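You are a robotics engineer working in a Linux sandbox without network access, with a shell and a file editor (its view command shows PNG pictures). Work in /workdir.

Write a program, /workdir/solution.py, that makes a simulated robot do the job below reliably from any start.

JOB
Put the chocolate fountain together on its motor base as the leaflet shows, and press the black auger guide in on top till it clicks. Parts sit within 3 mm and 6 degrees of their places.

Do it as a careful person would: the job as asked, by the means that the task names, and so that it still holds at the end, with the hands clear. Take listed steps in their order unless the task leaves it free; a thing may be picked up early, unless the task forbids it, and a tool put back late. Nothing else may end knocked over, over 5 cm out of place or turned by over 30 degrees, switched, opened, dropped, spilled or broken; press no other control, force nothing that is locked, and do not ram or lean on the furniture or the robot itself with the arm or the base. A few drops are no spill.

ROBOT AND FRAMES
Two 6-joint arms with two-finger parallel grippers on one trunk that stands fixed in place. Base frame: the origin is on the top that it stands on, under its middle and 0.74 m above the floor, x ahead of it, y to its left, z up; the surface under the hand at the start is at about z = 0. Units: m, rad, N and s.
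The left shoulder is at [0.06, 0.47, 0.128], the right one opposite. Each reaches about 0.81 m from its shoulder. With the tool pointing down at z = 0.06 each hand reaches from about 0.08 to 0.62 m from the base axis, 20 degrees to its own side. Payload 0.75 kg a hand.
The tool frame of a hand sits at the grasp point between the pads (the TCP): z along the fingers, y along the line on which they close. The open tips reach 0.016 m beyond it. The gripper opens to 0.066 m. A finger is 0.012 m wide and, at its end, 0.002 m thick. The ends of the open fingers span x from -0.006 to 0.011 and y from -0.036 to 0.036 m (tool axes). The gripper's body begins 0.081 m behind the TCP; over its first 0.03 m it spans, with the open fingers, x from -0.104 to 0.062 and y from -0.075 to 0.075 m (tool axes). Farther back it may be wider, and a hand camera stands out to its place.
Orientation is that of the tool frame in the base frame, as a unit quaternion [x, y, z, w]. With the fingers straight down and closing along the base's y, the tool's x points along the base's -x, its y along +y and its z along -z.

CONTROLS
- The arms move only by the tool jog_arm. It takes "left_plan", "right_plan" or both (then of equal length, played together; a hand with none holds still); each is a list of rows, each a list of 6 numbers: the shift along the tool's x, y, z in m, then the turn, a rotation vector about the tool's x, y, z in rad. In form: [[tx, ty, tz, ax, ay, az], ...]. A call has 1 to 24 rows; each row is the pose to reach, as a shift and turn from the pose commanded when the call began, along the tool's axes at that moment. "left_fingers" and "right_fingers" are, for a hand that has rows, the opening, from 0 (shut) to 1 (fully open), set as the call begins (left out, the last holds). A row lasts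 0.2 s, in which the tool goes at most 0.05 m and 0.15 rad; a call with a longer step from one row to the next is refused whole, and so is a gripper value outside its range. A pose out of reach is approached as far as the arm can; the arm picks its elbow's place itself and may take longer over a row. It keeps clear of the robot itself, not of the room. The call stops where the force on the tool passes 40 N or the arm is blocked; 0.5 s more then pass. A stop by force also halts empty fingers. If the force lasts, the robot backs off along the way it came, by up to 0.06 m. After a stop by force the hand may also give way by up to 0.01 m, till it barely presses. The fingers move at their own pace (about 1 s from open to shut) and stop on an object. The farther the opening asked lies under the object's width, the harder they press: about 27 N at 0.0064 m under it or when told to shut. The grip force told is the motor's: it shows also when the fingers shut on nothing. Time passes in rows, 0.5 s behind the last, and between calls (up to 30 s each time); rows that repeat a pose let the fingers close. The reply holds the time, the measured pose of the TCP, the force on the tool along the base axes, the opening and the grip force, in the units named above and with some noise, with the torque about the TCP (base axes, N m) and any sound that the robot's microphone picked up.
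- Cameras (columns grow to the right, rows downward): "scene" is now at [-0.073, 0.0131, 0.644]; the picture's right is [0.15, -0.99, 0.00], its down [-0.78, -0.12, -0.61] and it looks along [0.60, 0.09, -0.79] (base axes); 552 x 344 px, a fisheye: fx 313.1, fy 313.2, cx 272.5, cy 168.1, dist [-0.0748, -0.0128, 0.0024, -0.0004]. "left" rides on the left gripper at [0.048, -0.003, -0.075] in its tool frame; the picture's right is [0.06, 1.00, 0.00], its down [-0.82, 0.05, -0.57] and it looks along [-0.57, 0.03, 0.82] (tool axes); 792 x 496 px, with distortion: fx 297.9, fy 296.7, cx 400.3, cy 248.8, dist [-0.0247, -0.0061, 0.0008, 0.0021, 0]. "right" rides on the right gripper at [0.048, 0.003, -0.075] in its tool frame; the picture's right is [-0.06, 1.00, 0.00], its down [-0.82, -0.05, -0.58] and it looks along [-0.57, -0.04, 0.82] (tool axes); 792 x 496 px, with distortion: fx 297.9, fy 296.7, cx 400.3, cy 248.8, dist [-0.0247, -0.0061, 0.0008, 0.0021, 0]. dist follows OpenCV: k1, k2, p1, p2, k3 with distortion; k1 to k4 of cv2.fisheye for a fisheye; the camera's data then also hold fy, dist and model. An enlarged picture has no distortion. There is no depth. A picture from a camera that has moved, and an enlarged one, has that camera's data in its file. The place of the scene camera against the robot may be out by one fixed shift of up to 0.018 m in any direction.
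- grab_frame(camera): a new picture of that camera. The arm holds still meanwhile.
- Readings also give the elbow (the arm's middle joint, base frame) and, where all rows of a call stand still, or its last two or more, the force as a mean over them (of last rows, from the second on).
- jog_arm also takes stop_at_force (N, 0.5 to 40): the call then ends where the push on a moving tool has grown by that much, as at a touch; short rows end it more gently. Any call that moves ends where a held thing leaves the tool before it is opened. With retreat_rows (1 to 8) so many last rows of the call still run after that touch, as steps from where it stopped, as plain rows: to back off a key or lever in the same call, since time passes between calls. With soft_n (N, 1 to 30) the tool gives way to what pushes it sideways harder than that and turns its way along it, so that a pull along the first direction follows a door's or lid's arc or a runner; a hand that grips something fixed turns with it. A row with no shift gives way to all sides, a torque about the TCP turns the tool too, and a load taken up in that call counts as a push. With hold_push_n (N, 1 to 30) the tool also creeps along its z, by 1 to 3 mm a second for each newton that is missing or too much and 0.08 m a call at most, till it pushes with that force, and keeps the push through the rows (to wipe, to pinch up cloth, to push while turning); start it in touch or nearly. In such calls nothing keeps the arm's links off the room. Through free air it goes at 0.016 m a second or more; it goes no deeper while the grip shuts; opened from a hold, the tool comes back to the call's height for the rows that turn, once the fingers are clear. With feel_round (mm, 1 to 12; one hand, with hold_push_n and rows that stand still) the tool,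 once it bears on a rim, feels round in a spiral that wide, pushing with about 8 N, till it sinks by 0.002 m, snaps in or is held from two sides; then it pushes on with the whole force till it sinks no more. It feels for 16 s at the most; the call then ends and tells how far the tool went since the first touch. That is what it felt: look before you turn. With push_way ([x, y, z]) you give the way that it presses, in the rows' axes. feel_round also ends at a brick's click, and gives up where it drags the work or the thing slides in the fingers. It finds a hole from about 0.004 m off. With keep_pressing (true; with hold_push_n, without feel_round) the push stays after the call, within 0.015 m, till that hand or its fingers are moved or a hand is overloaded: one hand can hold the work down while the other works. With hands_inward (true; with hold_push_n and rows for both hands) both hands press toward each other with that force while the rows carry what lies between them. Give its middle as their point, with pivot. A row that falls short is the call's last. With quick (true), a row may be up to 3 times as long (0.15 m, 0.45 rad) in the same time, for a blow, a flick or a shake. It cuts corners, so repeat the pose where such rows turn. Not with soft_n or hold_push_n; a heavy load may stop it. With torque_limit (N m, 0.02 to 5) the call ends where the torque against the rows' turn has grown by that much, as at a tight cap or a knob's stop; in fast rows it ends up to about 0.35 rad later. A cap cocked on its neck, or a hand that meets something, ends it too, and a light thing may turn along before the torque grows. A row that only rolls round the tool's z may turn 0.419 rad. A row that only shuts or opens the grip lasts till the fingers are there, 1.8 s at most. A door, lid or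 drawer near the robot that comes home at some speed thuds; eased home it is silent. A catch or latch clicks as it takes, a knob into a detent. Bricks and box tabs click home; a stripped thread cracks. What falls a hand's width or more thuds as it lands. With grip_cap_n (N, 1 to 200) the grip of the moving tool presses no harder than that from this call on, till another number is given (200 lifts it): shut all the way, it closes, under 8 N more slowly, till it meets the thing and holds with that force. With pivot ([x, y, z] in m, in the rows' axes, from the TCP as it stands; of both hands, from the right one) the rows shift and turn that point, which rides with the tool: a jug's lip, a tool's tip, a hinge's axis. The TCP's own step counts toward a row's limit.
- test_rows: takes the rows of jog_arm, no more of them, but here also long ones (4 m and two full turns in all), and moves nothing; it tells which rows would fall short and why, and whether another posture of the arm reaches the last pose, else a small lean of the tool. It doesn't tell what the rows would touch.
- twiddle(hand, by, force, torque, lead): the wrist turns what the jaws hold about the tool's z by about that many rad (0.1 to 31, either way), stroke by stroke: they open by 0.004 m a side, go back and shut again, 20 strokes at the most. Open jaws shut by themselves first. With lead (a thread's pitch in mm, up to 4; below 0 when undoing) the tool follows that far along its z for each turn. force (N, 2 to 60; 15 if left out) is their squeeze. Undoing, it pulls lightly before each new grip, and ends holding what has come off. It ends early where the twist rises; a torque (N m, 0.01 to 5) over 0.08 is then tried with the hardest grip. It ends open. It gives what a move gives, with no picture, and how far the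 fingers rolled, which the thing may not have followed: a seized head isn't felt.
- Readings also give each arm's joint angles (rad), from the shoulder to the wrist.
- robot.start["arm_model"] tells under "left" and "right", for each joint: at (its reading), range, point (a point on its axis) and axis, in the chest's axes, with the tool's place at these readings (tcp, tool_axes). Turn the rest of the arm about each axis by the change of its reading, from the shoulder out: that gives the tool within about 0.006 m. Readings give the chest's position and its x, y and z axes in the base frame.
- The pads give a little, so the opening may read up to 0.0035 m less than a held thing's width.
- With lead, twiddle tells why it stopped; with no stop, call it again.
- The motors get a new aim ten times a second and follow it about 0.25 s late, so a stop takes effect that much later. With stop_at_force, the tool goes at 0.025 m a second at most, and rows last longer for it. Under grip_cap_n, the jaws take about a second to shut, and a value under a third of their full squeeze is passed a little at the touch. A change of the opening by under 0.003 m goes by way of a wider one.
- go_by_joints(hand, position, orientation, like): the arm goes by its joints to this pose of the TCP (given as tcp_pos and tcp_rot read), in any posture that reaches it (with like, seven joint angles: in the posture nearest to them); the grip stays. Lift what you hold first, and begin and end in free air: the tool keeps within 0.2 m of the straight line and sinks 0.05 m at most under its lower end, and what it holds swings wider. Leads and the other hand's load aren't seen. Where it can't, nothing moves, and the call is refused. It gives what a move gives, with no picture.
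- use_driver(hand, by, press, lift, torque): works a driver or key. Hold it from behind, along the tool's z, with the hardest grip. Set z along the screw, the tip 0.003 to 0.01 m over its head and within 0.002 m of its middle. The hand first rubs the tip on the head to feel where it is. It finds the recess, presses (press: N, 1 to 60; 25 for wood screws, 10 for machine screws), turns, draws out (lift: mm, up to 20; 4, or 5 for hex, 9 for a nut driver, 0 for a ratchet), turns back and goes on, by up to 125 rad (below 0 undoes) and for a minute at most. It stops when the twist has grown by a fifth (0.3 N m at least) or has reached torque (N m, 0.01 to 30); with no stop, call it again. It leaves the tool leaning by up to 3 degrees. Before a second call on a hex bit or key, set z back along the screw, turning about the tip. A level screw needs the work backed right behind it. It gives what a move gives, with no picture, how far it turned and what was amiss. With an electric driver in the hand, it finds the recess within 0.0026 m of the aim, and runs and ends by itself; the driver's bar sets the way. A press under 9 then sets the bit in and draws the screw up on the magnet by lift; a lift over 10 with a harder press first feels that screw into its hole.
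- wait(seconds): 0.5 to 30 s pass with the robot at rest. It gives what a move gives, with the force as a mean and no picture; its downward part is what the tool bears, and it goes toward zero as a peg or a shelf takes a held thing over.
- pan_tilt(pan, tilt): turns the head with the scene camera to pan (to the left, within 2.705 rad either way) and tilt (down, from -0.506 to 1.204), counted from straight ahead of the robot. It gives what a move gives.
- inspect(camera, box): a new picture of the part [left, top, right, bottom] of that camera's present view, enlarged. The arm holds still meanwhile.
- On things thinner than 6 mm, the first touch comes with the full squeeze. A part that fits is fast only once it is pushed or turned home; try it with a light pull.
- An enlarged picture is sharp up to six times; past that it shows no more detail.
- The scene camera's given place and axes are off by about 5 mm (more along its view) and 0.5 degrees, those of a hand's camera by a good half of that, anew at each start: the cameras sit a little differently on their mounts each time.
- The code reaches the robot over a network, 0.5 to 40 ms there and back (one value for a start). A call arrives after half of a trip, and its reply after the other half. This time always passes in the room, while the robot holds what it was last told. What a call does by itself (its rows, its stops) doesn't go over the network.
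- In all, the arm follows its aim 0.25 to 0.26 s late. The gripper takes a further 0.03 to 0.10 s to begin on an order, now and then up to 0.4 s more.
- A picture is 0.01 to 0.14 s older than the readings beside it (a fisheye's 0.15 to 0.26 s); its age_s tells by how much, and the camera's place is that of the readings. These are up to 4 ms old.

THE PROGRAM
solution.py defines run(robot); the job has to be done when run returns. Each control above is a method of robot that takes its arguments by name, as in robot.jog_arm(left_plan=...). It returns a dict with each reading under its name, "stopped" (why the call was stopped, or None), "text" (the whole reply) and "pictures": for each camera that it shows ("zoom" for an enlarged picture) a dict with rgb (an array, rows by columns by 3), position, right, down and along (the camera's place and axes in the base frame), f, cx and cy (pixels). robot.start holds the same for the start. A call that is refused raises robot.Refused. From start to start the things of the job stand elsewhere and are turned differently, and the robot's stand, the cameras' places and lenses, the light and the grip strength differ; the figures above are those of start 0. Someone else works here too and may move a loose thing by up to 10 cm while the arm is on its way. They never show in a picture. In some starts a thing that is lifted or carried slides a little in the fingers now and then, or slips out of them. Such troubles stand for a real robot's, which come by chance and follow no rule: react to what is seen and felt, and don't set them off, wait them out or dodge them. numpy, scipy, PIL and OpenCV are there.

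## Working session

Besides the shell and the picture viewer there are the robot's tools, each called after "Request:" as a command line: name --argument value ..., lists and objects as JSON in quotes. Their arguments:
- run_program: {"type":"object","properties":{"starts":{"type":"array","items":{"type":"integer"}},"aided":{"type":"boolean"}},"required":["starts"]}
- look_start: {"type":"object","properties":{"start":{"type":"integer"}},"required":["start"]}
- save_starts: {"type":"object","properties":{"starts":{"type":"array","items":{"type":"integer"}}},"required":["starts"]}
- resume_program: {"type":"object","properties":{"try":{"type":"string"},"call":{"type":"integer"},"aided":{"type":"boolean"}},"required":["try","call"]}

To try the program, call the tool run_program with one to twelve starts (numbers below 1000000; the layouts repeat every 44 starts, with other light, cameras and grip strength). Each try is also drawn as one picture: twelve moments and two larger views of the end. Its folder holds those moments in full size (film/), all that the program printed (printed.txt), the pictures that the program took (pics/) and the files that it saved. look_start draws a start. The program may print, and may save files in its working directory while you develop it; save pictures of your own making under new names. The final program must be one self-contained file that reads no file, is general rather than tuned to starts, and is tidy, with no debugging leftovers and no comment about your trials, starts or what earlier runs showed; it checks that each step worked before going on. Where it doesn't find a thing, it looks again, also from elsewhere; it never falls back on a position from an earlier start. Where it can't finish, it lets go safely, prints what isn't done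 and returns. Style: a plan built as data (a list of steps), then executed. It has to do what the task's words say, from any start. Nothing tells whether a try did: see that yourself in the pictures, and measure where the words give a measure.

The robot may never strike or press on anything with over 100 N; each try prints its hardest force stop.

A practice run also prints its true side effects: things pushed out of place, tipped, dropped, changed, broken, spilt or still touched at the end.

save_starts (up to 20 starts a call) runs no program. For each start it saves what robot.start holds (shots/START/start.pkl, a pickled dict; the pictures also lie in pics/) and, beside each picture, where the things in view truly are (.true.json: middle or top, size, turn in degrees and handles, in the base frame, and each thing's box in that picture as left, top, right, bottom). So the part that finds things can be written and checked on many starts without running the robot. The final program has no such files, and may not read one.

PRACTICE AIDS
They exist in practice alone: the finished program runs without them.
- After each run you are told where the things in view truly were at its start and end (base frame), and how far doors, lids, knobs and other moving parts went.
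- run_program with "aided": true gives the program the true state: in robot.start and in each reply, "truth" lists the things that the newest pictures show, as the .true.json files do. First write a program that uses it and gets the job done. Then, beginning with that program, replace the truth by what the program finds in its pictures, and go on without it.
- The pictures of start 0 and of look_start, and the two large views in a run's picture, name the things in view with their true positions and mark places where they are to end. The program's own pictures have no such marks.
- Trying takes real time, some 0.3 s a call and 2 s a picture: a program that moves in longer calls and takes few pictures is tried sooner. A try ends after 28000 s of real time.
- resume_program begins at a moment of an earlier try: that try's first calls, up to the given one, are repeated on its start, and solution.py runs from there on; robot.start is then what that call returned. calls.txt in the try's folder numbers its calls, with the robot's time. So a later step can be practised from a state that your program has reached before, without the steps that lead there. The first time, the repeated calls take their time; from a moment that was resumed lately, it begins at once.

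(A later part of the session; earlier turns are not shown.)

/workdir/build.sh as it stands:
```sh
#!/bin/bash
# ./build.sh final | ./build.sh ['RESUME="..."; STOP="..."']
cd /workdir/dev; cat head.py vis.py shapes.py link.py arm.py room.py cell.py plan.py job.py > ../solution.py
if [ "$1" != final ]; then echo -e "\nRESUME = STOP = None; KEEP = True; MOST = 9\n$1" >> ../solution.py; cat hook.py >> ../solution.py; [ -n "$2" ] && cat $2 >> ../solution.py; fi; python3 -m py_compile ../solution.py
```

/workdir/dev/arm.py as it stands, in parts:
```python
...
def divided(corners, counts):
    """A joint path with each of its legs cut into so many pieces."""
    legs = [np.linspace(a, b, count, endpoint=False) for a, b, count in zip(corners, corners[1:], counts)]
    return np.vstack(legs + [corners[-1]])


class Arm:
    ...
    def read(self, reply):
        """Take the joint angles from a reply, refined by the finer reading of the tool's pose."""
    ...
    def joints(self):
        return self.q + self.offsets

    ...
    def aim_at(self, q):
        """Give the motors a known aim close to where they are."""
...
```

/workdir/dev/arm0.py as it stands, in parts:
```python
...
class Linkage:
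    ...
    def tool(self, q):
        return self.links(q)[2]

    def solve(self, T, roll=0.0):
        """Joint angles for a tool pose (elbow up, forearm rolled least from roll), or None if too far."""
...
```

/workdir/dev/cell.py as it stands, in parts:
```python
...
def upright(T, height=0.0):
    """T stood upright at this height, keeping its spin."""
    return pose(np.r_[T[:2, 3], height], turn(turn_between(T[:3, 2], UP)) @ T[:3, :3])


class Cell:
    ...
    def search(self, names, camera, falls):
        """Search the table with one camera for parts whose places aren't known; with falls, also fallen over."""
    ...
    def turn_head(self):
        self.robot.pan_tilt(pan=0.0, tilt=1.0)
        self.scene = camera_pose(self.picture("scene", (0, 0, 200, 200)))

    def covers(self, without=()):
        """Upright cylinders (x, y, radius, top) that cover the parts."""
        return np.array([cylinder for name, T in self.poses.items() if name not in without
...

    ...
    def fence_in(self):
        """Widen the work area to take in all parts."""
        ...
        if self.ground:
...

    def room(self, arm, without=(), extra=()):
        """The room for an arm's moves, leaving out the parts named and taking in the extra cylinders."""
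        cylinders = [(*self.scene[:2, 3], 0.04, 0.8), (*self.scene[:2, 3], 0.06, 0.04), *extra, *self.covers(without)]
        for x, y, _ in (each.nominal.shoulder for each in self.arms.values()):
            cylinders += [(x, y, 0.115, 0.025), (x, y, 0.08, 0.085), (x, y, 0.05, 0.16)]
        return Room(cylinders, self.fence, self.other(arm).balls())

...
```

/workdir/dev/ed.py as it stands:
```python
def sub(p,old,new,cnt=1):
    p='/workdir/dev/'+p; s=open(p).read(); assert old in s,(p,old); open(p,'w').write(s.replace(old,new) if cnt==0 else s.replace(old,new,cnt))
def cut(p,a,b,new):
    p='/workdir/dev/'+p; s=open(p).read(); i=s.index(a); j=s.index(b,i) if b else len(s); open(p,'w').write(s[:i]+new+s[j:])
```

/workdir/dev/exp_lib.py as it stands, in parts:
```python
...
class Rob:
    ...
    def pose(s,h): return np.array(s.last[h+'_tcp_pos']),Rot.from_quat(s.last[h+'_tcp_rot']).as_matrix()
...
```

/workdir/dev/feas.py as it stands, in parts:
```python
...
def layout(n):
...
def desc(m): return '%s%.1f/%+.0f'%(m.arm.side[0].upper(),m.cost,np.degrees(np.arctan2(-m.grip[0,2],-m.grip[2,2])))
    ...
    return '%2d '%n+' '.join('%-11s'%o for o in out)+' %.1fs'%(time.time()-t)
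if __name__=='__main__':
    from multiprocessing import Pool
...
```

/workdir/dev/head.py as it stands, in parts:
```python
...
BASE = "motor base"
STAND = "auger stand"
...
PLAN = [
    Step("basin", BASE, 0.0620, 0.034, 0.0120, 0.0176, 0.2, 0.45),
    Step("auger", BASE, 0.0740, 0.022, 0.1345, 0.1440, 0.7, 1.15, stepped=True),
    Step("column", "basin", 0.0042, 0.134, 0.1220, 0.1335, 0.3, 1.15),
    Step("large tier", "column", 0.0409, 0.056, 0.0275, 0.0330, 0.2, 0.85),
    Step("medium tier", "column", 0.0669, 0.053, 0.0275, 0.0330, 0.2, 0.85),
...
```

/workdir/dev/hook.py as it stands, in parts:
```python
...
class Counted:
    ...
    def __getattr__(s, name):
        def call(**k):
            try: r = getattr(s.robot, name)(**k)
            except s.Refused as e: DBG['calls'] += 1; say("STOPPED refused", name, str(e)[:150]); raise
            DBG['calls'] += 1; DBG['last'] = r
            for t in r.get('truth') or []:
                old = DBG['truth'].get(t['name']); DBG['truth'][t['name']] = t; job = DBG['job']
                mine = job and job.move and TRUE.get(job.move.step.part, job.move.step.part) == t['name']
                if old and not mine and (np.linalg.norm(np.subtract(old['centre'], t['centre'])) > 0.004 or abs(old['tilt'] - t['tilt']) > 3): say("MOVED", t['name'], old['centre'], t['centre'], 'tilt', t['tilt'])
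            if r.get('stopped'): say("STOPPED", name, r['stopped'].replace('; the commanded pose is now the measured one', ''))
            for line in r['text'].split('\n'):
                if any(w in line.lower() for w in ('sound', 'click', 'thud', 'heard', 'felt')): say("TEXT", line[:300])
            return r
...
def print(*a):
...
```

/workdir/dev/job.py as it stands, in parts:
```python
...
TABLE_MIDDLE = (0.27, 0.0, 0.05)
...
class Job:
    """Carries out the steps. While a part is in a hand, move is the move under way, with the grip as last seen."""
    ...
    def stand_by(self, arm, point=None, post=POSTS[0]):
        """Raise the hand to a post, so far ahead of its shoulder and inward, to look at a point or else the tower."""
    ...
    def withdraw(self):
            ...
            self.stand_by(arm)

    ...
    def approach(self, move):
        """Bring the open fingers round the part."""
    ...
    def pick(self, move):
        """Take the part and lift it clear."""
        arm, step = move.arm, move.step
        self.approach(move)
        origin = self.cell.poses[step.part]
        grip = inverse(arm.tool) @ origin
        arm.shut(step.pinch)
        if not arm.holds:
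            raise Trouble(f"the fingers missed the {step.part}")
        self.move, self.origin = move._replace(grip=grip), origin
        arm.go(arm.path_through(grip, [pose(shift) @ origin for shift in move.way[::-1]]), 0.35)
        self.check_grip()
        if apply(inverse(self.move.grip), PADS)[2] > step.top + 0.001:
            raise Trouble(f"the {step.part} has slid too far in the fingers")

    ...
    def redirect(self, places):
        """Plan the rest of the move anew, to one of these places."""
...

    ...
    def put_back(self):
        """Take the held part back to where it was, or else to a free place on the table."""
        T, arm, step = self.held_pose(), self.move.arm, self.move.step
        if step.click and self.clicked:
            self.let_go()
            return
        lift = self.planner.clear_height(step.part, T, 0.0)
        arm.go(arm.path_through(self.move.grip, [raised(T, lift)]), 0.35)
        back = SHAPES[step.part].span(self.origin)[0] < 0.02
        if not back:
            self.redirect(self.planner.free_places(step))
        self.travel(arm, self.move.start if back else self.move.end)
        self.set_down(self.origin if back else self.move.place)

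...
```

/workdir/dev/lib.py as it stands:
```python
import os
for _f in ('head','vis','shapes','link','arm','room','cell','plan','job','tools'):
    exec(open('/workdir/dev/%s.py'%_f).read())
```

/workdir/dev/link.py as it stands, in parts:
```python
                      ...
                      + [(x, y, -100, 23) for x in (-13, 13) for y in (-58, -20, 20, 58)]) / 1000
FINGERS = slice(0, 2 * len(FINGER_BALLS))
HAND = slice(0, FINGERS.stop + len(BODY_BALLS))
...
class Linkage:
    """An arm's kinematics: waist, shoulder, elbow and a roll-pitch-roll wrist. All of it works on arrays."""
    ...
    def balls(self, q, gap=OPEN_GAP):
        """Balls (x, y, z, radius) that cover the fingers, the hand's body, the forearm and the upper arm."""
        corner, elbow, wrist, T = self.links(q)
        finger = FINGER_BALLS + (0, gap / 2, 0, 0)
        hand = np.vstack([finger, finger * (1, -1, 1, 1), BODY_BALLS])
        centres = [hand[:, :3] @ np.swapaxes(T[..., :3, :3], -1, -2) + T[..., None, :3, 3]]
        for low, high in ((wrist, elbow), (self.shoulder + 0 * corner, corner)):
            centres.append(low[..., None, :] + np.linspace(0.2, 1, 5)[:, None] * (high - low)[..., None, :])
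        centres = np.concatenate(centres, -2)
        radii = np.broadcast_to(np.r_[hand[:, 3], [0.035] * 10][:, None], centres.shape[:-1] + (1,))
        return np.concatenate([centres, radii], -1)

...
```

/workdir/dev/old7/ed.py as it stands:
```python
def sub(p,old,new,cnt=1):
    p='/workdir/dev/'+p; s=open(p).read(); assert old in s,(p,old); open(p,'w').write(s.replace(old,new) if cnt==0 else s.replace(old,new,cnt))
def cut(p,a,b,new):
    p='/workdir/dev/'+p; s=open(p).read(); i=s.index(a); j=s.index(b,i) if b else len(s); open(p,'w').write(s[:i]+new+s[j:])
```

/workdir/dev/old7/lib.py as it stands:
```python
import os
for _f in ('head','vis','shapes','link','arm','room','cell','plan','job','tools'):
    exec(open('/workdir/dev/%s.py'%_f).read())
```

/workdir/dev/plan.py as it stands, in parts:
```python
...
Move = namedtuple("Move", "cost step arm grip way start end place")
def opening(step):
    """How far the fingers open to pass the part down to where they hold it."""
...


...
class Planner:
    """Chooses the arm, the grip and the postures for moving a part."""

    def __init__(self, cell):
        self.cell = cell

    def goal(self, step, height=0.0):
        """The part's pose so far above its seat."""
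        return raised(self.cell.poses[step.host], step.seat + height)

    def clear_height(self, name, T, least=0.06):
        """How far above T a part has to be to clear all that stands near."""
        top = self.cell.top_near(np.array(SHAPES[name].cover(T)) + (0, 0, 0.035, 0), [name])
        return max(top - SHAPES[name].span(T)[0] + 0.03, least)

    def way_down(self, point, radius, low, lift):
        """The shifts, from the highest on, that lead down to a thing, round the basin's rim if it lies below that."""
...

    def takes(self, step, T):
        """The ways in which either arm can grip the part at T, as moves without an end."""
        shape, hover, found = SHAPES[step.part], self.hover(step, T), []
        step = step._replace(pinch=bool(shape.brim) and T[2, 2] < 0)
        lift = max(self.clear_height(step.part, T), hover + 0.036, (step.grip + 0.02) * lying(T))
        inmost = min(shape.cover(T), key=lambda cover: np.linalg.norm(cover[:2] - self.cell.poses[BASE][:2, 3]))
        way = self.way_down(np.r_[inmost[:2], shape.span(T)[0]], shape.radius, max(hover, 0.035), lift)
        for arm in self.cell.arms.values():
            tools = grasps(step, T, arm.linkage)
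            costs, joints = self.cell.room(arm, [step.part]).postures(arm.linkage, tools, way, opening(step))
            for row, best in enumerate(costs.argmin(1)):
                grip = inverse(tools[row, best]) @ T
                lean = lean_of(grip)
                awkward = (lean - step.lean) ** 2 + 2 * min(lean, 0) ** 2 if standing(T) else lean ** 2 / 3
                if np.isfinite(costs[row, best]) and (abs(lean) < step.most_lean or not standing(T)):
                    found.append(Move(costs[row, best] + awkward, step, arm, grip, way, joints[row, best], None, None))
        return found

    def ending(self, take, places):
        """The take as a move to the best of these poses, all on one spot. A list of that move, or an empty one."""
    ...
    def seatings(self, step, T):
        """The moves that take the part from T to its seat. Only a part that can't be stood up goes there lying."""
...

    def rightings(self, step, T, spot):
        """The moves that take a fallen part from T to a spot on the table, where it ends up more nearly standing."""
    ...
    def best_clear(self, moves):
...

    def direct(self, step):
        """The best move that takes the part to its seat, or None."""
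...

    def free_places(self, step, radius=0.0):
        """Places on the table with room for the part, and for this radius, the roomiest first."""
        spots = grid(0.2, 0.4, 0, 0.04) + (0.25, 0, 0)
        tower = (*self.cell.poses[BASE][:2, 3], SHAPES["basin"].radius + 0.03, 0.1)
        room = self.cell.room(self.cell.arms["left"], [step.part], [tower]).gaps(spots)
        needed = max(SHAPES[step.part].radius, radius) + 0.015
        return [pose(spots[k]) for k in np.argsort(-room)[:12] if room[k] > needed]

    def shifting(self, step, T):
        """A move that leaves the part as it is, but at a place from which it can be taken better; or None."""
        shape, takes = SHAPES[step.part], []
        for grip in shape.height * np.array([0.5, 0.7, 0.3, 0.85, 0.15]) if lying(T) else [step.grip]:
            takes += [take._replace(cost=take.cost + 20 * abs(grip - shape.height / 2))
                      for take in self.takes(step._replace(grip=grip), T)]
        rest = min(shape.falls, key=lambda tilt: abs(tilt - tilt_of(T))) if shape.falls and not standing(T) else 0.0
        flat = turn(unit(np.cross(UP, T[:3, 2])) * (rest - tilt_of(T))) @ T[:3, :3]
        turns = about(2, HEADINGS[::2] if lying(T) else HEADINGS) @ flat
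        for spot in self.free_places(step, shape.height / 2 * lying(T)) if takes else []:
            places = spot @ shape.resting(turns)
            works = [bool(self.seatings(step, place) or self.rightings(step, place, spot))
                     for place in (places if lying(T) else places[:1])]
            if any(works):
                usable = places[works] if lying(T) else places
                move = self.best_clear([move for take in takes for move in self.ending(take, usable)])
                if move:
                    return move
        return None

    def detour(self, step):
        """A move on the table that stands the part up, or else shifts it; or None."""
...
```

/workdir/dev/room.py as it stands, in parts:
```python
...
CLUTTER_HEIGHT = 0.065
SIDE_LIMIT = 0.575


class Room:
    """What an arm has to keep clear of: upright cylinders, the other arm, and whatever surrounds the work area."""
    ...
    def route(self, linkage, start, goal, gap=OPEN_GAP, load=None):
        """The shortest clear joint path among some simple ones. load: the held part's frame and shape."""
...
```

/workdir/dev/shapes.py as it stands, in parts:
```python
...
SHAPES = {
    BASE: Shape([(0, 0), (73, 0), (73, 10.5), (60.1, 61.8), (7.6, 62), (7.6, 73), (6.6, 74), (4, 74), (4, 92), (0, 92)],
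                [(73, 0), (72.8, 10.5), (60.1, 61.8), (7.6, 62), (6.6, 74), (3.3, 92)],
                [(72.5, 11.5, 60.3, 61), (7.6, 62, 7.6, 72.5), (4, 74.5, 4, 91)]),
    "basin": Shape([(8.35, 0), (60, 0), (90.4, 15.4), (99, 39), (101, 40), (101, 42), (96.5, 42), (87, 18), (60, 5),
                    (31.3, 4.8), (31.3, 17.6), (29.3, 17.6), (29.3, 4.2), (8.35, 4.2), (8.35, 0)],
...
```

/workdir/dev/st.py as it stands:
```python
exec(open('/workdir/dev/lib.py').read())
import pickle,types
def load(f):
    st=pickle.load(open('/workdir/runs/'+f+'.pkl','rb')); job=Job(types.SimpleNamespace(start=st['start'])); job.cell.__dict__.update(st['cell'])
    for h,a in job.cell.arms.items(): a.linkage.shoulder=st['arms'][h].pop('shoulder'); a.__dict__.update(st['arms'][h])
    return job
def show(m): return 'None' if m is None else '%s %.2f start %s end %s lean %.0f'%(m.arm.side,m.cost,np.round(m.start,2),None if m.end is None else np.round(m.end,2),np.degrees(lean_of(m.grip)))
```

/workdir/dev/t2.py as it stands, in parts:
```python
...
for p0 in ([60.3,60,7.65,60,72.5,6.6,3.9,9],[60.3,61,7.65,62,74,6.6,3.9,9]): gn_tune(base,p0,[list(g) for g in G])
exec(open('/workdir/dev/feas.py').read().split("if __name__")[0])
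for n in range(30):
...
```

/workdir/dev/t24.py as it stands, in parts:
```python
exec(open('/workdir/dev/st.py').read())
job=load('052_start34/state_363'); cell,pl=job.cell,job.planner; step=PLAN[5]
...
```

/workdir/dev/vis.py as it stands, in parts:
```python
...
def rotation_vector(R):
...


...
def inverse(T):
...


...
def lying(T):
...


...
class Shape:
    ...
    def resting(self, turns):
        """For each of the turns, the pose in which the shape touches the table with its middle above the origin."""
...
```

```bash
cd /workdir/dev; python3 - <<'E'
exec(open('ed.py').read())
sub('cell.py','''        cylinders = [(*self.scene[:2, 3], 0.04, 0.8), (*self.scene[:2, 3], 0.06, 0.04), *extra, *self.covers(without)]
''','''        mast = MAST + np.r_[arm.linkage.shoulder - arm.nominal.shoulder, 0]
        cylinders = [*mast, (*self.scene[:2, 3], 0.04, 0.8), *extra, *self.covers(without)]
''')
sub('room.py','''SIDE_LIMIT = 0.575
''','''SIDE_LIMIT = 0.575
# The head's mast leans back from the origin. Cylinders (x, y, radius, top) for it and the room that the arms leave it.
MAST = np.array([(0.015 - 0.435 * height, 0, 0.048, height + 0.02) for height in np.arange(0.04, 0.4, 0.04)])
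''')
sub('link.py','''        radii = np.broadcast_to(np.r_[hand[:, 3], [0.035] * 10][:, None], centres.shape[:-1] + (1,))''','''        radii = np.broadcast_to(np.r_[hand[:, 3], LINK_RADII][:, None], centres.shape[:-1] + (1,))''')
sub('link.py','''FINGERS = slice''','''LINK_RADII = [0.052] + [0.035] * 9
FINGERS = slice''')
E
cat > t29.py <<'E'
exec(open('/workdir/dev/lib.py').read())
import json,pickle,collections
d=pickle.load(open('/workdir/runs/056_start34/post.pkl','rb')); st=d['start']; g=collections.defaultdict(list); A=[]
room=Room(MAST,np.array([[1.0,0,-5]]),None)
for o in d['out']:
    if o['hi']-o['lo']>0.01 or 'body' not in o['txt']: continue
    L=Linkage(st['arm_model'][o['side']],np.array(st['chest position'])); q=o['q'].copy(); q[0]=(-1 if o['side']=='left' else 1)*o['hi']; b=L.balls(q)
    x,y,z=b[:,None,:3].T[:,0][:,:,None]; cx,cy,r,top=MAST.T
    c=np.hypot(np.hypot(x-cx,y-cy)-r,np.maximum(z-top,0))*np.where((np.hypot(x-cx,y-cy)<r),-1,1); c=c.min(1)-b[:,3]; A.append(c.min()*1e3); g[c.argmin(),o['side']].append(c.min()*1e3)
print(np.percentile(A,[0,25,50,75,90,95,100]))
for k in sorted(g):
    if max(g[k])>2: print(k,np.round(g[k]))
E
python3 t29.py; python3 feas.py > feas_new.txt; diff <(cut -c1-98 feas_old.txt) <(cut -c1-98 feas_new.txt) | grep '^[<>]' | sort -k2,2n -s
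```

```text
[-380.0814 -303.1639 -214.613  -122.8013  -65.3237    2.977    10.1761]
(np.int64(0), 'left') [5.]
(np.int64(0), 'right') [10.]
(np.int64(1), 'right') [3. 2.]
(np.int64(3), 'right') [2. 5.]
(np.int64(4), 'right') [4.]
(np.int64(8), 'left') [ 3. -4.]
(np.int64(9), 'left') [4. 1. 6.]
(np.int64(9), 'right') [7.]
(np.int64(10), 'left') [4. 5.]
<  1 L0.5/+8     R1.0/+64    L0.0/+16    L1.0/+40    L0.6/+8*    L0.5/+32    L0.4/+16    L1.8/-32   
>  1 L0.5/+8     R1.3/+64    L0.0/+16    L1.0/+40    L0.6/+8*    L0.5/+32    L0.4/+0     L1.8/-32   
<  3 L0.5/+16    R0.1/+48    L0.1/+32    R0.6/+32    R0.2/+24    R0.6/+16    L0.6/+24    R0.5/+24   
>  3 L0.5/+16    R0.1/+48    L0.1/+32    R0.6/+32    R0.2/+24    R0.6/+16    L0.7/+24    R0.5/+24   
<  6 L0.5/+8     L1.2/+40    R0.4/+48    R0.8/+32    L0.1/+16    L0.1/+16    L0.5/+8     L1.0/+16   
>  6 L0.5/+8     L1.2/+40    R0.4/+48    R0.8/+32    L0.1/+16    L0.2/+16    L0.5/+8     L1.0/+16   
< 21 L0.5/+16    R0.4/+56    L0.0/+24    R0.7/+32    R0.4/+32    R1.6/+32    L0.6/+16    R0.8/+32   
> 21 L0.5/+16    R0.4/+56    L0.0/+24    R0.7/+32    R0.4/+32    R1.6/+32    L1.5/+40    R0.8/+32   
< 22 L0.5/+16    L0.4/+32    L1.1/+24    L1.4/+48    R2.0/+48*   L0.2/+16    L0.4/+0     L0.8/+16   
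> 22 L0.5/+16    L0.4/+32    L1.1/+24    L1.4/+48    R2.0/+48*   L0.2/+16    L0.4/+8     L0.8/+16   
< 28 L0.4/+8     R0.3/+56    R0.3/+40    R0.8/+24    R0.4/+32    R1.3/+24    L0.6/+24    R1.1/+32   
> 28 L0.4/+8     R0.3/+56    R0.4/+40    R0.8/+24    R0.4/+32    R1.3/+24    L0.6/+24    R1.1/+32   
< 31 L0.5/+16    L1.0/+40    L0.1/+16    L1.5/+48    R1.5/+40    R2.1/+40    L0.4/+16    L0.1/+8    
> 31 L0.5/+16    L1.0/+40    L0.1/+16    L1.5/+48    R1.5/+40    R2.1/+40    L0.4/+16    L1.1/-8    
< 38 L0.4/+8     L1.3/+48    R0.3/+40    R0.7/+32    R0.3/+24    L1.2/+48    L0.5/+32    L0.2/+16   
> 38 L0.4/+8     L1.3/+48    R0.4/+40    R0.7/+32    R0.3/+24    L1.2/+48    L0.5/+32    L0.4/+16   
< 40 L0.4/+16    L0.4/+32    L0.5/+16    L1.4/+48    L0.9/+24    L0.2/+24    L0.6/+8     L0.4/+0    
> 40 L0.4/+16    L0.4/+32    L0.5/+16    L1.4/+48    L0.9/+24    L0.2/+24    L0.6/+16    L0.4/+0    
```

```bash
cd /workdir/dev; python3 - <<'E'
exec(open('ed.py').read())
sub('t29.py',"c=np.hypot(np.hypot(x-cx,y-cy)-r,np.maximum(z-top,0))*np.where((np.hypot(x-cx,y-cy)<r),-1,1)","c=np.hypot(np.maximum(np.hypot(x-cx,y-cy)-r,0),np.maximum(z-top,0))")
sub('t29.py',"g[c.argmin(),o['side']].append(c.min()*1e3)","g[c.argmin()].append((round(c.min()*1e3),round(b[c.argmin(),2]*1e3)))")
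sub('t29.py',"if max(g[k])>2: print(k,np.round(g[k]))","if max(g[k])[0]>2: print(k,[x for x in g[k] if x[0]>2])")
E
python3 t29.py
cat > t30.py <<'E'
src=open('/workdir/dev/feas.py').read(); exec(src[:src.index("if __name__")])
job,c=layout(37)
for step in PLAN[:-1]: c.poses[step.part]=job.planner.goal(step,0); c.tower.append(step.part)
job.withdraw(); step=PLAN[-1]; T=c.poses[step.part]; print(T[:3,3],c.poses[BASE][:3,3],np.linalg.norm(T[:2,3]-c.poses[BASE][:2,3]))
print([desc(m) for m in job.planner.takes(step,T)],[desc(m) for m in job.planner.seatings(step,T)],len(job.planner.free_places(step)))
for m in job.planner.takes(step,T): print(desc(m),m.way,np.round(m.start,2),bool(c.room(m.arm).route(m.arm.linkage,m.arm.joints,m.start)))
E
python3 t30.py
```

```text
[-29.2992 -12.2236  -4.0408   1.1583   4.5231   5.3445  11.8116]
0 [(3, 111), (5, 51), (10, 21), (5, 191)]
1 [(3, 62)]
3 [(5, 103)]
4 [(4, 226), (4, 52)]
7 [(5, 191), (7, 191), (5, 191), (5, 191)]
8 [(3, 62)]
9 [(4, 48), (4, 217), (6, 45), (7, 45)]
10 [(4, 73), (5, 73)]
11 [(6, 231)]
15 [(12, 336)]
16 [(4, 340), (5, 206)]
18 [(5, 368)]
19 [(5, 292)]
23 [(7, 297), (5, 297)]
27 [(3, 309), (8, 367), (4, 297), (4, 297), (5, 257)]
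[ 0.234 -0.313  0.   ] [0.383 0.048 0.   ] 0.39054065089309203
['R1.1/-32', 'R0.6/-24', 'R0.3/-16', 'R0.1/-8', 'R0.4/+0', 'R1.1/+8', 'R1.4/+16', 'R1.6/+24', 'R1.7/+32'] [] 12
R1.1/-32 [array([0.   , 0.   , 0.062])] [0.73 0.12 2.01 0.   1.57 0.  ] True
R0.6/-24 [array([0.   , 0.   , 0.062])] [ 0.73  0.02  2.09 -0.    1.46  0.  ] True
R0.3/-16 [array([0.   , 0.   , 0.062])] [ 0.73 -0.08  2.17  0.    1.34  0.  ] True
R0.1/-8 [array([0.   , 0.   , 0.062])] [ 0.73 -0.19  2.25  0.    1.21  0.  ] True
R0.4/+0 [array([0.   , 0.   , 0.062])] [ 0.73 -0.29  2.34 -0.    1.09  0.  ] True
R1.1/+8 [array([0.   , 0.   , 0.062])] [ 0.65 -0.36  2.41  0.13  1.01 -0.93] True
R1.4/+16 [array([0.   , 0.   , 0.062])] [ 0.94 -0.22  2.3  -0.27  1.2   2.16] True
R1.6/+24 [array([0.   , 0.   , 0.062])] [ 0.99 -0.1   2.22 -0.3   1.34  2.47] True
R1.7/+32 [array([0.   , 0.   , 0.062])] [ 1.05 -0.02  2.18 -0.37  1.43  2.54] True
```

```bash
cd /workdir/dev; python3 - <<'E'
exec(open('ed.py').read())
sub('room.py','0, 0.048, height','0, 0.052, height')
sub('plan.py','''        return [pose(spots[k]) for k in np.argsort(-room)[:12] if room[k] > needed]''','''        return [pose(spots[k]) for k in np.argsort(-room) if room[k] > needed]''')
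sub('plan.py','''        for spot in self.free_places(step, shape.height / 2 * lying(T)) if takes else []:
            places''','''        spots = (spot for spot in self.free_places(step, shape.height / 2 * lying(T))
                 if any(self.ending(take, spot @ shape.resting(turns)) for take in takes))
        for spot in itertools.islice(spots, 12 if lying(T) else 60):
            places''')
sub('job.py','self.redirect(self.planner.free_places(step))','self.redirect(self.planner.free_places(step)[:30])')
E
cat > feas3.py <<'E'
src=open('/workdir/dev/feas.py').read(); exec(src[:src.index("if __name__")])
def setup(a):
    n,k,seed=a; rng=np.random.default_rng([n,k,seed]); job,c=layout(n)
    for step in PLAN[:k]: c.poses[step.part]=job.planner.goal(step,0); c.tower.append(step.part)
    step=PLAN[k]; name=step.part; job.withdraw(); sh=SHAPES[name]; home=c.poses.pop(name)[:3,3]
    r=0.035 if name=='auger' else sh.radius
    oth=np.vstack([c.covers([STAND*(name=='auger')]),(0.06,0.47,0.11,0),(0.06,-0.47,0.11,0),(0,0,0.055,0)])
    for _ in range(200):
        a=rng.uniform(0,6.3); p=home+rng.uniform(0.05,0.1)*np.array([np.cos(a),np.sin(a),0])
        if (np.linalg.norm(p[:2]-oth[:,:2],axis=1)>r+oth[:,2]+0.003).all() and p[0]+r<0.52 and p[0]-r>-0.09 and abs(p[1])+r<0.56: break
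    else: p=home
    c.poses[name]=pose(p)
    if name=='auger': c.poses[STAND]=pose(p*(1,1,0))
    c.fence_in(); return job,c,step
def case(a):
    job,c,step=setup(a); name=step.part; p=c.poses[name][:3,3]; t=time.time()
    out='t%d '%len(job.planner.takes(step,c.poses[name])); ok=0
    for _ in range(3):
        m=job.planner.direct(step)
        if m: out+='dir '+desc(m); ok=1+('det' not in out); break
        m=job.planner.detour(step)
        if not m: out+='---'; break
        out+='det '+desc(m)+' to %s '%np.round(m.place[:2,3],2); c.poses[name]=upright(m.place)
    return ok,'%s %-11s at %s d%.0f %s %.0fs'%(a,name,np.round(p[:2],3),1e3*np.linalg.norm(p[:2]-c.poses[BASE][:2,3]),out,time.time()-t)
if __name__=='__main__':
    from multiprocessing import Pool
    import collections
    with Pool(2) as p: R=p.map(case,[(n,k,s) for n in range(42) for k in range(8) for s in range(int(sys.argv[1]))],4)
    print(collections.Counter(r[0] for r in R))
    for k in (0,1): print('\n'.join(r[1] for r in R if r[0]==k))
E
export OMP_NUM_THREADS=1 OPENBLAS_NUM_THREADS=1; time python3 feas3.py 3 > f3.txt; head -70 f3.txt
```

```text
Counter({2: 994, 1: 12, 0: 2})
(1, 7, 1) auger guide at [0.17  0.245] d134 t0 --- 1s
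(35, 3, 0) large tier  at [ 0.396 -0.233] d461 t13 det R0.4/+8 to [ 0.37 -0.2 ] det R0.3/+8 to [ 0.37 -0.2 ] det R0.3/+8 to [ 0.37 -0.2 ]  15s
(14, 5, 0) small tier  at [ 0.152 -0.286] d500 t10 det R0.7/-16 to [ 0.29 -0.2 ] dir L0.7/+40 1s
(14, 5, 2) small tier  at [ 0.045 -0.298] d561 t8 det R1.2/-24 to [ 0.29 -0.2 ] dir L0.7/+40 1s
(24, 7, 0) auger guide at [ 0.388 -0.01 ] d141 t6 det R0.7/+24 to [ 0.33 -0.16] dir L0.6/+32 1s
(35, 3, 1) large tier  at [ 0.378 -0.21 ] d433 t13 det R0.3/+0 to [ 0.33 -0.16] dir L1.3/+40 1s
(35, 3, 2) large tier  at [ 0.445 -0.139] d400 t13 det R0.3/+16 to [ 0.33 -0.16] dir L1.3/+40 1s
(35, 5, 0) small tier  at [ 0.14  -0.323] d526 t8 det R1.3/-24 to [ 0.37 -0.08] dir L0.6/+24 1s
(35, 5, 1) small tier  at [ 0.182 -0.328] d526 t10 det R0.9/-16 to [ 0.37 -0.08] dir L0.6/+24 1s
(35, 5, 2) small tier  at [ 0.189 -0.296] d494 t12 det R0.7/-16 to [ 0.37 -0.08] dir L0.6/+24 1s
(37, 7, 0) auger guide at [ 0.301 -0.377] d433 t9 det R0.6/-16 to [ 0.25 -0.16] dir L0.4/+32 5s
(37, 7, 1) auger guide at [ 0.273 -0.366] d428 t9 det R0.6/-8 to [ 0.25 -0.16] dir L0.4/+32 4s
(37, 7, 2) auger guide at [ 0.205 -0.27 ] d365 t9 det R0.6/-8 to [ 0.25 -0.16] dir L0.4/+32 4s
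(40, 3, 0) large tier  at [ 0.363 -0.25 ] d390 t13 det R0.3/+16 to [ 0.33 -0.2 ] dir L1.3/+48 1s
real	5m45.668s
user	10m53.216s
sys	0m24.182s
```

```bash
cd /workdir/dev; python3 - <<'E'
exec(open('ed.py').read())
sub('plan.py','''            works = [bool(self.seatings(step, place) or self.rightings(step, place, spot))
                     for place in (places if lying(T) else places[:1])]
''','''            works = [self.goes_on(step, place, spot) for place in (places if lying(T) else places[:1])]
''')
sub('plan.py','''    def shifting(self''','''    def goes_on(self, step, T, spot):
        """Whether the part could be seated from T, or else stood up on the spot."""
        moves = self.seatings(step, T) or self.rightings(step, T, spot)
        return bool(moves if lying(T) else self.best_clear(moves))

    def shifting(self''')
sub('plan.py','''    """Chooses the arm, the grip and the postures for moving a part."""

    def __init__(self, cell):
        self.cell = cell
''','''    """Chooses the arm, the grip and the postures for moving a part.

    setbacks: the moves whose fingers didn't get to the part, each with the part's pose at the time."""

    def __init__(self, cell):
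        self.cell = cell
        self.setbacks = []
''')
sub('plan.py','''    def takes(self, step, T):''','''    def distrust(self, arm, start, T):
        """The added cost of going for the part at T with an arm that has failed there, the more in a like posture."""
        return sum(1.5 / (1 + np.linalg.norm(start - move.start)) for move, was in self.setbacks
                   if move.arm is arm and np.linalg.norm(was[:3, 3] - T[:3, 3]) < 0.02)

    def takes(self, step, T):''')
sub('plan.py','''                    found.append(Move(costs[row, best] + awkward, step, arm, grip, way, joints[row, best], None, None))''',
'''                    cost = costs[row, best] + awkward + self.distrust(arm, joints[row, best], T)
                    found.append(Move(cost, step, arm, grip, way, joints[row, best], None, None))''')
sub('job.py','''        self.approach(move)
        origin =''','''        self.planner.setbacks.append((move, self.cell.poses[step.part]))
        self.approach(move)
        origin =''')
sub('job.py','''        self.move, self.origin = move._replace(grip=grip), origin
''','''        self.planner.setbacks.pop()
        self.move, self.origin = move._replace(grip=grip), origin
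''')
sub('hook.py',"('sound', 'click', 'thud', 'heard', 'felt')","('sound', 'click', 'thud', 'heard', 'felt', 'out of reach', 'leant', 'touched', 'struck', 'hit ')")
E
cat > t31.py <<'E'
src=open('/workdir/dev/feas3.py').read(); exec(src[:src.rindex("if __name__")])
for a in ((35,3,0),(37,7,0),(14,5,0)): print(case(a))
exec(open('/workdir/dev/st.py').read())
job=load('054_start34/state_402'); step=PLAN[5]
for k in range(6):
    m=job.planner.direct(step); print(show(m)); job.planner.setbacks.append((m,job.cell.poses[step.part]))
E
python3 t31.py; cd ..; ./build.sh 'MOST=3; STOP="crown"; RESUME={34:"054_start34/state_402"}'
```

```text
(1, '(35, 3, 0) large tier  at [ 0.396 -0.233] d461 t13 det R0.3/+16 to [ 0.33 -0.2 ] dir L1.8/+48 8s')
(1, '(37, 7, 0) auger guide at [ 0.301 -0.377] d433 t9 det R0.6/-16 to [ 0.25 -0.16] dir L0.4/+32 5s')
(1, '(14, 5, 0) small tier  at [ 0.152 -0.286] d500 t10 det R0.7/-16 to [ 0.29 -0.2 ] dir L0.7/+40 1s')
left 1.45 start [-1.44  0.94  0.65 -0.7   1.53  1.56] end [-1.02 -0.18  1.75  0.12  0.89 -0.18] lean 40
right 1.81 start [ 1.39  0.11  2.07  0.76  1.2  -2.07] end [ 1.11  0.53  0.77  0.28  1.2  -0.43] lean 40
left 2.95 start [-1.44  0.94  0.65 -0.7   1.53  1.56] end [-1.02 -0.18  1.75  0.12  0.89 -0.18] lean 40
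right 3.31 start [ 1.39  0.11  2.07  0.76  1.2  -2.07] end [ 1.11  0.53  0.77  0.28  1.2  -0.43] lean 40
left 3.31 start [-1.47  0.95  0.59 -0.56  1.56 -1.65] end [-0.73  0.42  0.91 -0.56  1.99 -1.35] lean -32
right 4.47 start [1.38 0.12 2.07 0.76 1.19 1.05] end [1.04 0.63 0.62 0.46 1.36 2.43] lean -40
```

Request:
resume_program --try "054_start34" --call 402 --aided true

```text
start 34: the program ran to its end; ended at 557 s after 56 calls; force stops 0; side effects: none; picture: runs/059_start34/film.png
truly, at the start (base frame, m): fountain motor base middle [0.294, 0.102, 0.046], turned -87.0 degrees; fountain basin middle [0.392, 0.319, 0.021], turned -93.0 degrees; auger middle [0.104, 0.297, 0.083], turned -56.0 degrees; fountain column middle [0.244, -0.051, 0.074], turned -5.0 degrees; large tier middle [0.338, -0.241, 0.017], turned -76.0 degrees; medium tier middle [0.437, -0.063, 0.017], turned -102.0 degrees; small tier middle [0.087, -0.148, 0.017], turned -170.0 degrees; crown middle [0.14, 0.134, 0.011], turned 137.0 degrees; auger guide middle [0.176, -0.052, 0.017], turned 119.0 degrees; purple tea tin middle [0.345, -0.39, 0.03], turned -65.0 degrees; leaflet middle [0.619, 0.06, 0.133], turned -90.0 degrees; green tea tin middle [0.435, -0.39, 0.03], turned -92.0 degrees; auger stand middle [0.104, 0.297, 0.015], turned -56.0 degrees; red tea tin middle [0.345, -0.475, 0.03], turned -74.0 degrees; yellow tea tin middle [0.435, -0.475, 0.03], turned -101.0 degrees; tea scoop middle [0.245, -0.48, 0.009], turned -90.0 degrees
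truly, at the end (base frame, m): fountain motor base middle [0.294, 0.102, 0.046], turned -87.0 degrees; fountain basin middle [0.295, 0.103, 0.083], turned -122.0 degrees; auger middle [0.294, 0.102, 0.145], turned -33.0 degrees; fountain column middle [0.295, 0.102, 0.14], turned 6.0 degrees; large tier middle [0.295, 0.103, 0.124], turned 32.0 degrees; medium tier middle [0.295, 0.103, 0.15], turned -44.0 degrees; small tier middle [0.295, 0.102, 0.176], turned 40.0 degrees; crown middle [0.14, 0.134, 0.011], turned 137.0 degrees; auger guide middle [0.176, -0.052, 0.017], turned 119.0 degrees; purple tea tin middle [0.345, -0.39, 0.03], turned -65.0 degrees; green tea tin middle [0.435, -0.39, 0.03], turned -92.0 degrees; red tea tin middle [0.345, -0.475, 0.03], turned -74.0 degrees; yellow tea tin middle [0.435, -0.475, 0.03], turned -101.0 degrees; tea scoop middle [0.245, -0.48, 0.009], turned -90.0 degrees; auger stand middle [0.104, 0.297, 0.015], turned -56.0 degrees; blue tea tin middle [0.345, -0.56, 0.03], turned -83.0 degrees
```

```bash
cd /workdir; d=$(ls -d runs/* | tail -1); echo $d; cut -c1-170 $d/dbg.txt | grep -v '#' | head -60
```

```text
runs/059_start34
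c402 ===== small tier state_402 real 70s cpu 1s {'left': '[-1 6 -2 38 -17 11]', 'right': '[9 5 -19 -31 44 14]'}
c406 move small tier 1.45 left [-1.44 0.94 0.65 -0.70 1.53 1.56] [-1.02 -0.18 1.75 0.12 0.89 -0.18] [0 0 60] lean 40
c408   left travel miss [7.7 -2.1 19.3 -21.2 2.4] F [-1.5 10.0 0.1] gap [66.0]
c409   aim_at gauge moved [0.0 0.0 -0.2] F [-1.5 10.0 0.1] [-1.6 13.9 -0.2] dt 0.7
c411   gauge 3 [5.3 5.5 5.8 3.9 1.2 2.6] q [-1.46 0.99 0.64 -0.74 1.54 1.53] lead [0.9 -26.6 -0.3 -6.6 -2.2 2.3]
c412   creep [0.1 0.0 -0.1] [0.2 -0.3 2.2]
c414   left bring miss [0.3 -1.8 6.5 -6.7 1.0] F [1.5 -17.6 -1.2] gap [66.0]
c417   left approach miss [0.6 0.1 -7.8 6.7 -2.2] F [1.3 -4.1 2.6] gap [66.0]
c420   left land miss [-0.6 0.1 2.4 -3.7 4.0] F [-1.7 10.3 1.4] gap [66.0]
c423   left land miss [0.5 0.1 2.2 -1.6 -3.5] F [0.7 -7.9 0.7] gap [66.0]
c426   fingers left 0.000 gap [46.2]
c427   left pick miss [-0.7 -1.1 8.4 -12.0 11.7] F [0.0 0.6 -5.1] gap [46.2]
c429   pads at [-0.7 -0.2 27.7] up 1.000
c431   left travel miss [-0.2 -1.7 -9.0 10.0 8.9] F [5.0 -5.8 2.9] gap [46.2]
c432   aim_at gauge moved [-1.0 1.1 1.5] F [5.0 -5.8 2.9] [2.4 -6.5 2.6] dt 0.7
c434   gauge 3 [3.8 8.4 7.4 3.8 1.0 1.0] q [-1.01 -0.23 1.75 0.07 0.91 -0.20] lead [-3.7 -12.2 -10.9 4.6 -7.4 -7.5]
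c436   pads at [1.4 0.1 27.4] up 1.000
c441   left bring miss [1.7 1.3 -0.9 -0.2 0.4] F [0.3 -0.5 2.2] gap [46.2]
c442   left bring miss [0.0 0.2 -0.9 -1.4 -2.1] F [-0.2 -0.2 2.2] gap [46.2]
c448   aim_at press moved [0.3 -0.3 0.4] F [-0.7 1.2 10.2] [0.6 -1.1 1.9] dt 0.7
c448   press (7, 3.6)  F [0.6 -1.1 1.9] gap [46.0] z 196.6
c453   fingers left 0.066 gap [66.0]
c454   left rise miss [-0.4 -1.8 1.9 -3.7 -1.2] F [-1.6 -0.3 -4.0] gap [66.0]
c455   left travel miss [0.8 1.9 -2.4 -3.5 9.9] F [2.3 -1.6 1.1] gap [66.0]
c458 ===== crown state_458 real 210s cpu 10s {'left': '[2 10 1 44 -8 17]', 'right': '[10 3 -10 -31 48 8]'}
c458 END real 210s
```

```bash
cd /workdir/dev
cat > t32.py <<'E'
src=open('/workdir/dev/feas3.py').read(); exec(src[:src.rindex("if __name__")])
def paths(a):
    n,k,s=a
    if s<0:
        job,c=layout(n)
        for step in PLAN[:k]: c.poses[step.part]=job.planner.goal(step,0); c.tower.append(step.part)
        step=PLAN[k]; job.withdraw()
    else: job,c,step=setup(a)
    m=job.planner.direct(step) or job.planner.detour(step)
    if not m: return []
    arm,L=m.arm,m.arm.linkage; T=c.poses[step.part]
    p1=c.room(arm).route(L,arm.joints,m.start)
    down=[L.solve(pose(sh)@T@inverse(m.grip)) for sh in m.way[1:]+[np.zeros(3)]]
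    p2=c.room(arm,[step.part]).route(L,m.start,m.end,opening(step),(m.grip,SHAPES[step.part]))
    seat=[L.solve(m.place@inverse(m.grip))]
    return [(a,arm.side,'take',p1+down),(a,arm.side,'carry',p1+p2+seat)]
if __name__=='__main__':
    from multiprocessing import Pool
    with Pool(2) as p: R=sum(p.map(paths,[(n,k,s) for n in range(42) for k in range(8) for s in (-1,5)],4),[])
    pickle.dump(R,open('paths.pkl','wb')); print(len(R))
E
export OMP_NUM_THREADS=1 OPENBLAS_NUM_THREADS=1; time python3 t32.py
cat > x_paths.py <<'E'

def run(robot):
    job = Job(robot); cell = job.cell
    for arm in cell.arms.values():
        arm.aim_at(arm.q - (0, 0.015, 0.01, 0, 0, 0)); job.stand_by(arm, TABLE_MIDDLE)
    cell.turn_head(); out = []
    for a, side, kind, path in pickle.load(open('/workdir/dev/paths.pkl', 'rb')):
        arm = cell.arms[side]; corners = np.array([arm.aim, *path]); size = abs(np.diff(corners, axis=0)).max(1)
        counts = (size / size.sum() * (24 - len(size))).astype(int) + 1
        q = divided(corners, counts)[1:]
        rows = inverse(arm.nominal.tool(arm.aim)) @ arm.nominal.tool(q)
        try: txt = robot.test_rows(**{side + '_plan': np.c_[rows[:, :3, 3], rotation_vector(rows[:, :3, :3])].tolist()})['text']
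        except robot.Refused as e: txt = 'refused ' + str(e)
        out.append((a, side, kind, q, txt))
    pickle.dump(out, open('out.pkl', 'wb'))
E
cd ..; ./build.sh '' x_paths.py
```

```text
1342
real	3m55.825s
user	6m45.922s
sys	0m12.666s
```

Request:
run_program --starts '[34]' --aided true

```text
start 34: the program ran to its end; ended at 18 s after 1348 calls; force stops 0; side effects: none; picture: runs/060_start34/film.png
truly, at the start (base frame, m): fountain motor base middle [0.294, 0.102, 0.046], turned -87.0 degrees; fountain basin middle [0.392, 0.319, 0.021], turned -93.0 degrees; auger middle [0.104, 0.297, 0.083], turned -56.0 degrees; fountain column middle [0.244, -0.051, 0.074], turned -5.0 degrees; large tier middle [0.338, -0.241, 0.017], turned -76.0 degrees; medium tier middle [0.437, -0.063, 0.017], turned -102.0 degrees; small tier middle [0.087, -0.148, 0.017], turned -170.0 degrees; crown middle [0.14, 0.134, 0.011], turned 137.0 degrees; auger guide middle [0.176, -0.052, 0.017], turned 119.0 degrees; purple tea tin middle [0.345, -0.39, 0.03], turned -65.0 degrees; leaflet middle [0.619, 0.06, 0.133], turned -90.0 degrees; green tea tin middle [0.435, -0.39, 0.03], turned -92.0 degrees; auger stand middle [0.104, 0.297, 0.015], turned -56.0 degrees; red tea tin middle [0.345, -0.475, 0.03], turned -74.0 degrees; yellow tea tin middle [0.435, -0.475, 0.03], turned -101.0 degrees; tea scoop middle [0.245, -0.48, 0.009], turned -90.0 degrees
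truly, at the end (base frame, m): fountain motor base middle [0.294, 0.102, 0.046], turned -87.0 degrees; fountain basin middle [0.392, 0.319, 0.021], turned -93.0 degrees; auger middle [0.104, 0.297, 0.083], turned -56.0 degrees; fountain column middle [0.244, -0.051, 0.074], turned -5.0 degrees; large tier middle [0.338, -0.241, 0.017], turned -76.0 degrees; medium tier middle [0.437, -0.063, 0.017], turned -102.0 degrees; small tier middle [0.087, -0.148, 0.017], turned -170.0 degrees; crown middle [0.14, 0.134, 0.011], turned 137.0 degrees; auger guide middle [0.176, -0.052, 0.017], turned 119.0 degrees; purple tea tin middle [0.345, -0.39, 0.03], turned -65.0 degrees; red tea tin middle [0.345, -0.475, 0.03], turned -74.0 degrees; green tea tin middle [0.435, -0.39, 0.03], turned -92.0 degrees; tea scoop middle [0.245, -0.48, 0.009], turned -90.0 degrees; yellow tea tin middle [0.435, -0.475, 0.03], turned -101.0 degrees; blue tea tin middle [0.345, -0.56, 0.03], turned -83.0 degrees; black tea tin middle [0.435, -0.56, 0.03], turned -110.0 degrees
```

```bash
cd /workdir; d=$(ls -d runs/* | tail -1); echo $d; python3 - $d <<'E'
import pickle,sys,collections,re,numpy as np
R=pickle.load(open(sys.argv[1]+'/out.pkl','rb'))
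print(collections.Counter((r[2],re.sub(r'[\d.\-]+','#',re.search(r'\(row \d+: ([^;]*);',r[4])[1]) if '(row' in r[4] else r[4][:60]) for r in R))
for r in [r for r in R if 'every row' not in r[4]][:40]:
    m=re.search(r'\(row (\d+)',r[4]); print(r[:3],len(r[3]),m and np.round(r[3][int(m[1])-1],2),r[4][:170].replace('hand would fall short',''))
E
```

```text
runs/060_start34
Counter({('carry', 'every row is in reach'): 670, ('take', 'every row is in reach'): 668, ('take', "the arm would meet the robot's body"): 2, ('take', 'joint # at its end (# is at the shoulder)'): 1, ('carry', 'joint # at its end (# is at the shoulder)'): 1})
((11, 5, -1), 'right', 'take') 23 [ 1.12  0.2   1.97 -0.2   1.75  2.68] right : row 21, 22, 23 (row 21: joint 6 at its end (1 is at the shoulder); short by 0.001 m and 0.785 rad; another posture of the arm reaches the las
((11, 5, -1), 'right', 'carry') 21 [ 1.17  0.23  1.97 -0.24  1.75  2.89] right : row 11, 12 (row 11: joint 6 at its end (1 is at the shoulder); short by 0.001 m and 0.489 rad; another posture of the arm reaches the last po
((27, 7, 5), 'left', 'take') 22 [-1.44  0.4   1.72 -0.28  0.86  1.05] left : row 22 (row 22: the arm would meet the robot's body; short by 0.015 m and 0.0 rad; no clear posture reaches the last pose from here; it does w
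((30, 5, 5), 'right', 'take') 23 [ 0.26 -0.51  2.76  0.56  0.82 -1.6 ] right : row 22, 23 (row 22: the arm would meet the robot's body; short by 0.008 m and 0.0 rad; no clear posture reaches the last pose from here; it d
```

```bash
cd /workdir; ./build.sh 'MOST=4; KEEP=False'; df -h /workdir | tail -1
```

```text
/dev/vda        252G   12G   70G  15% /
```

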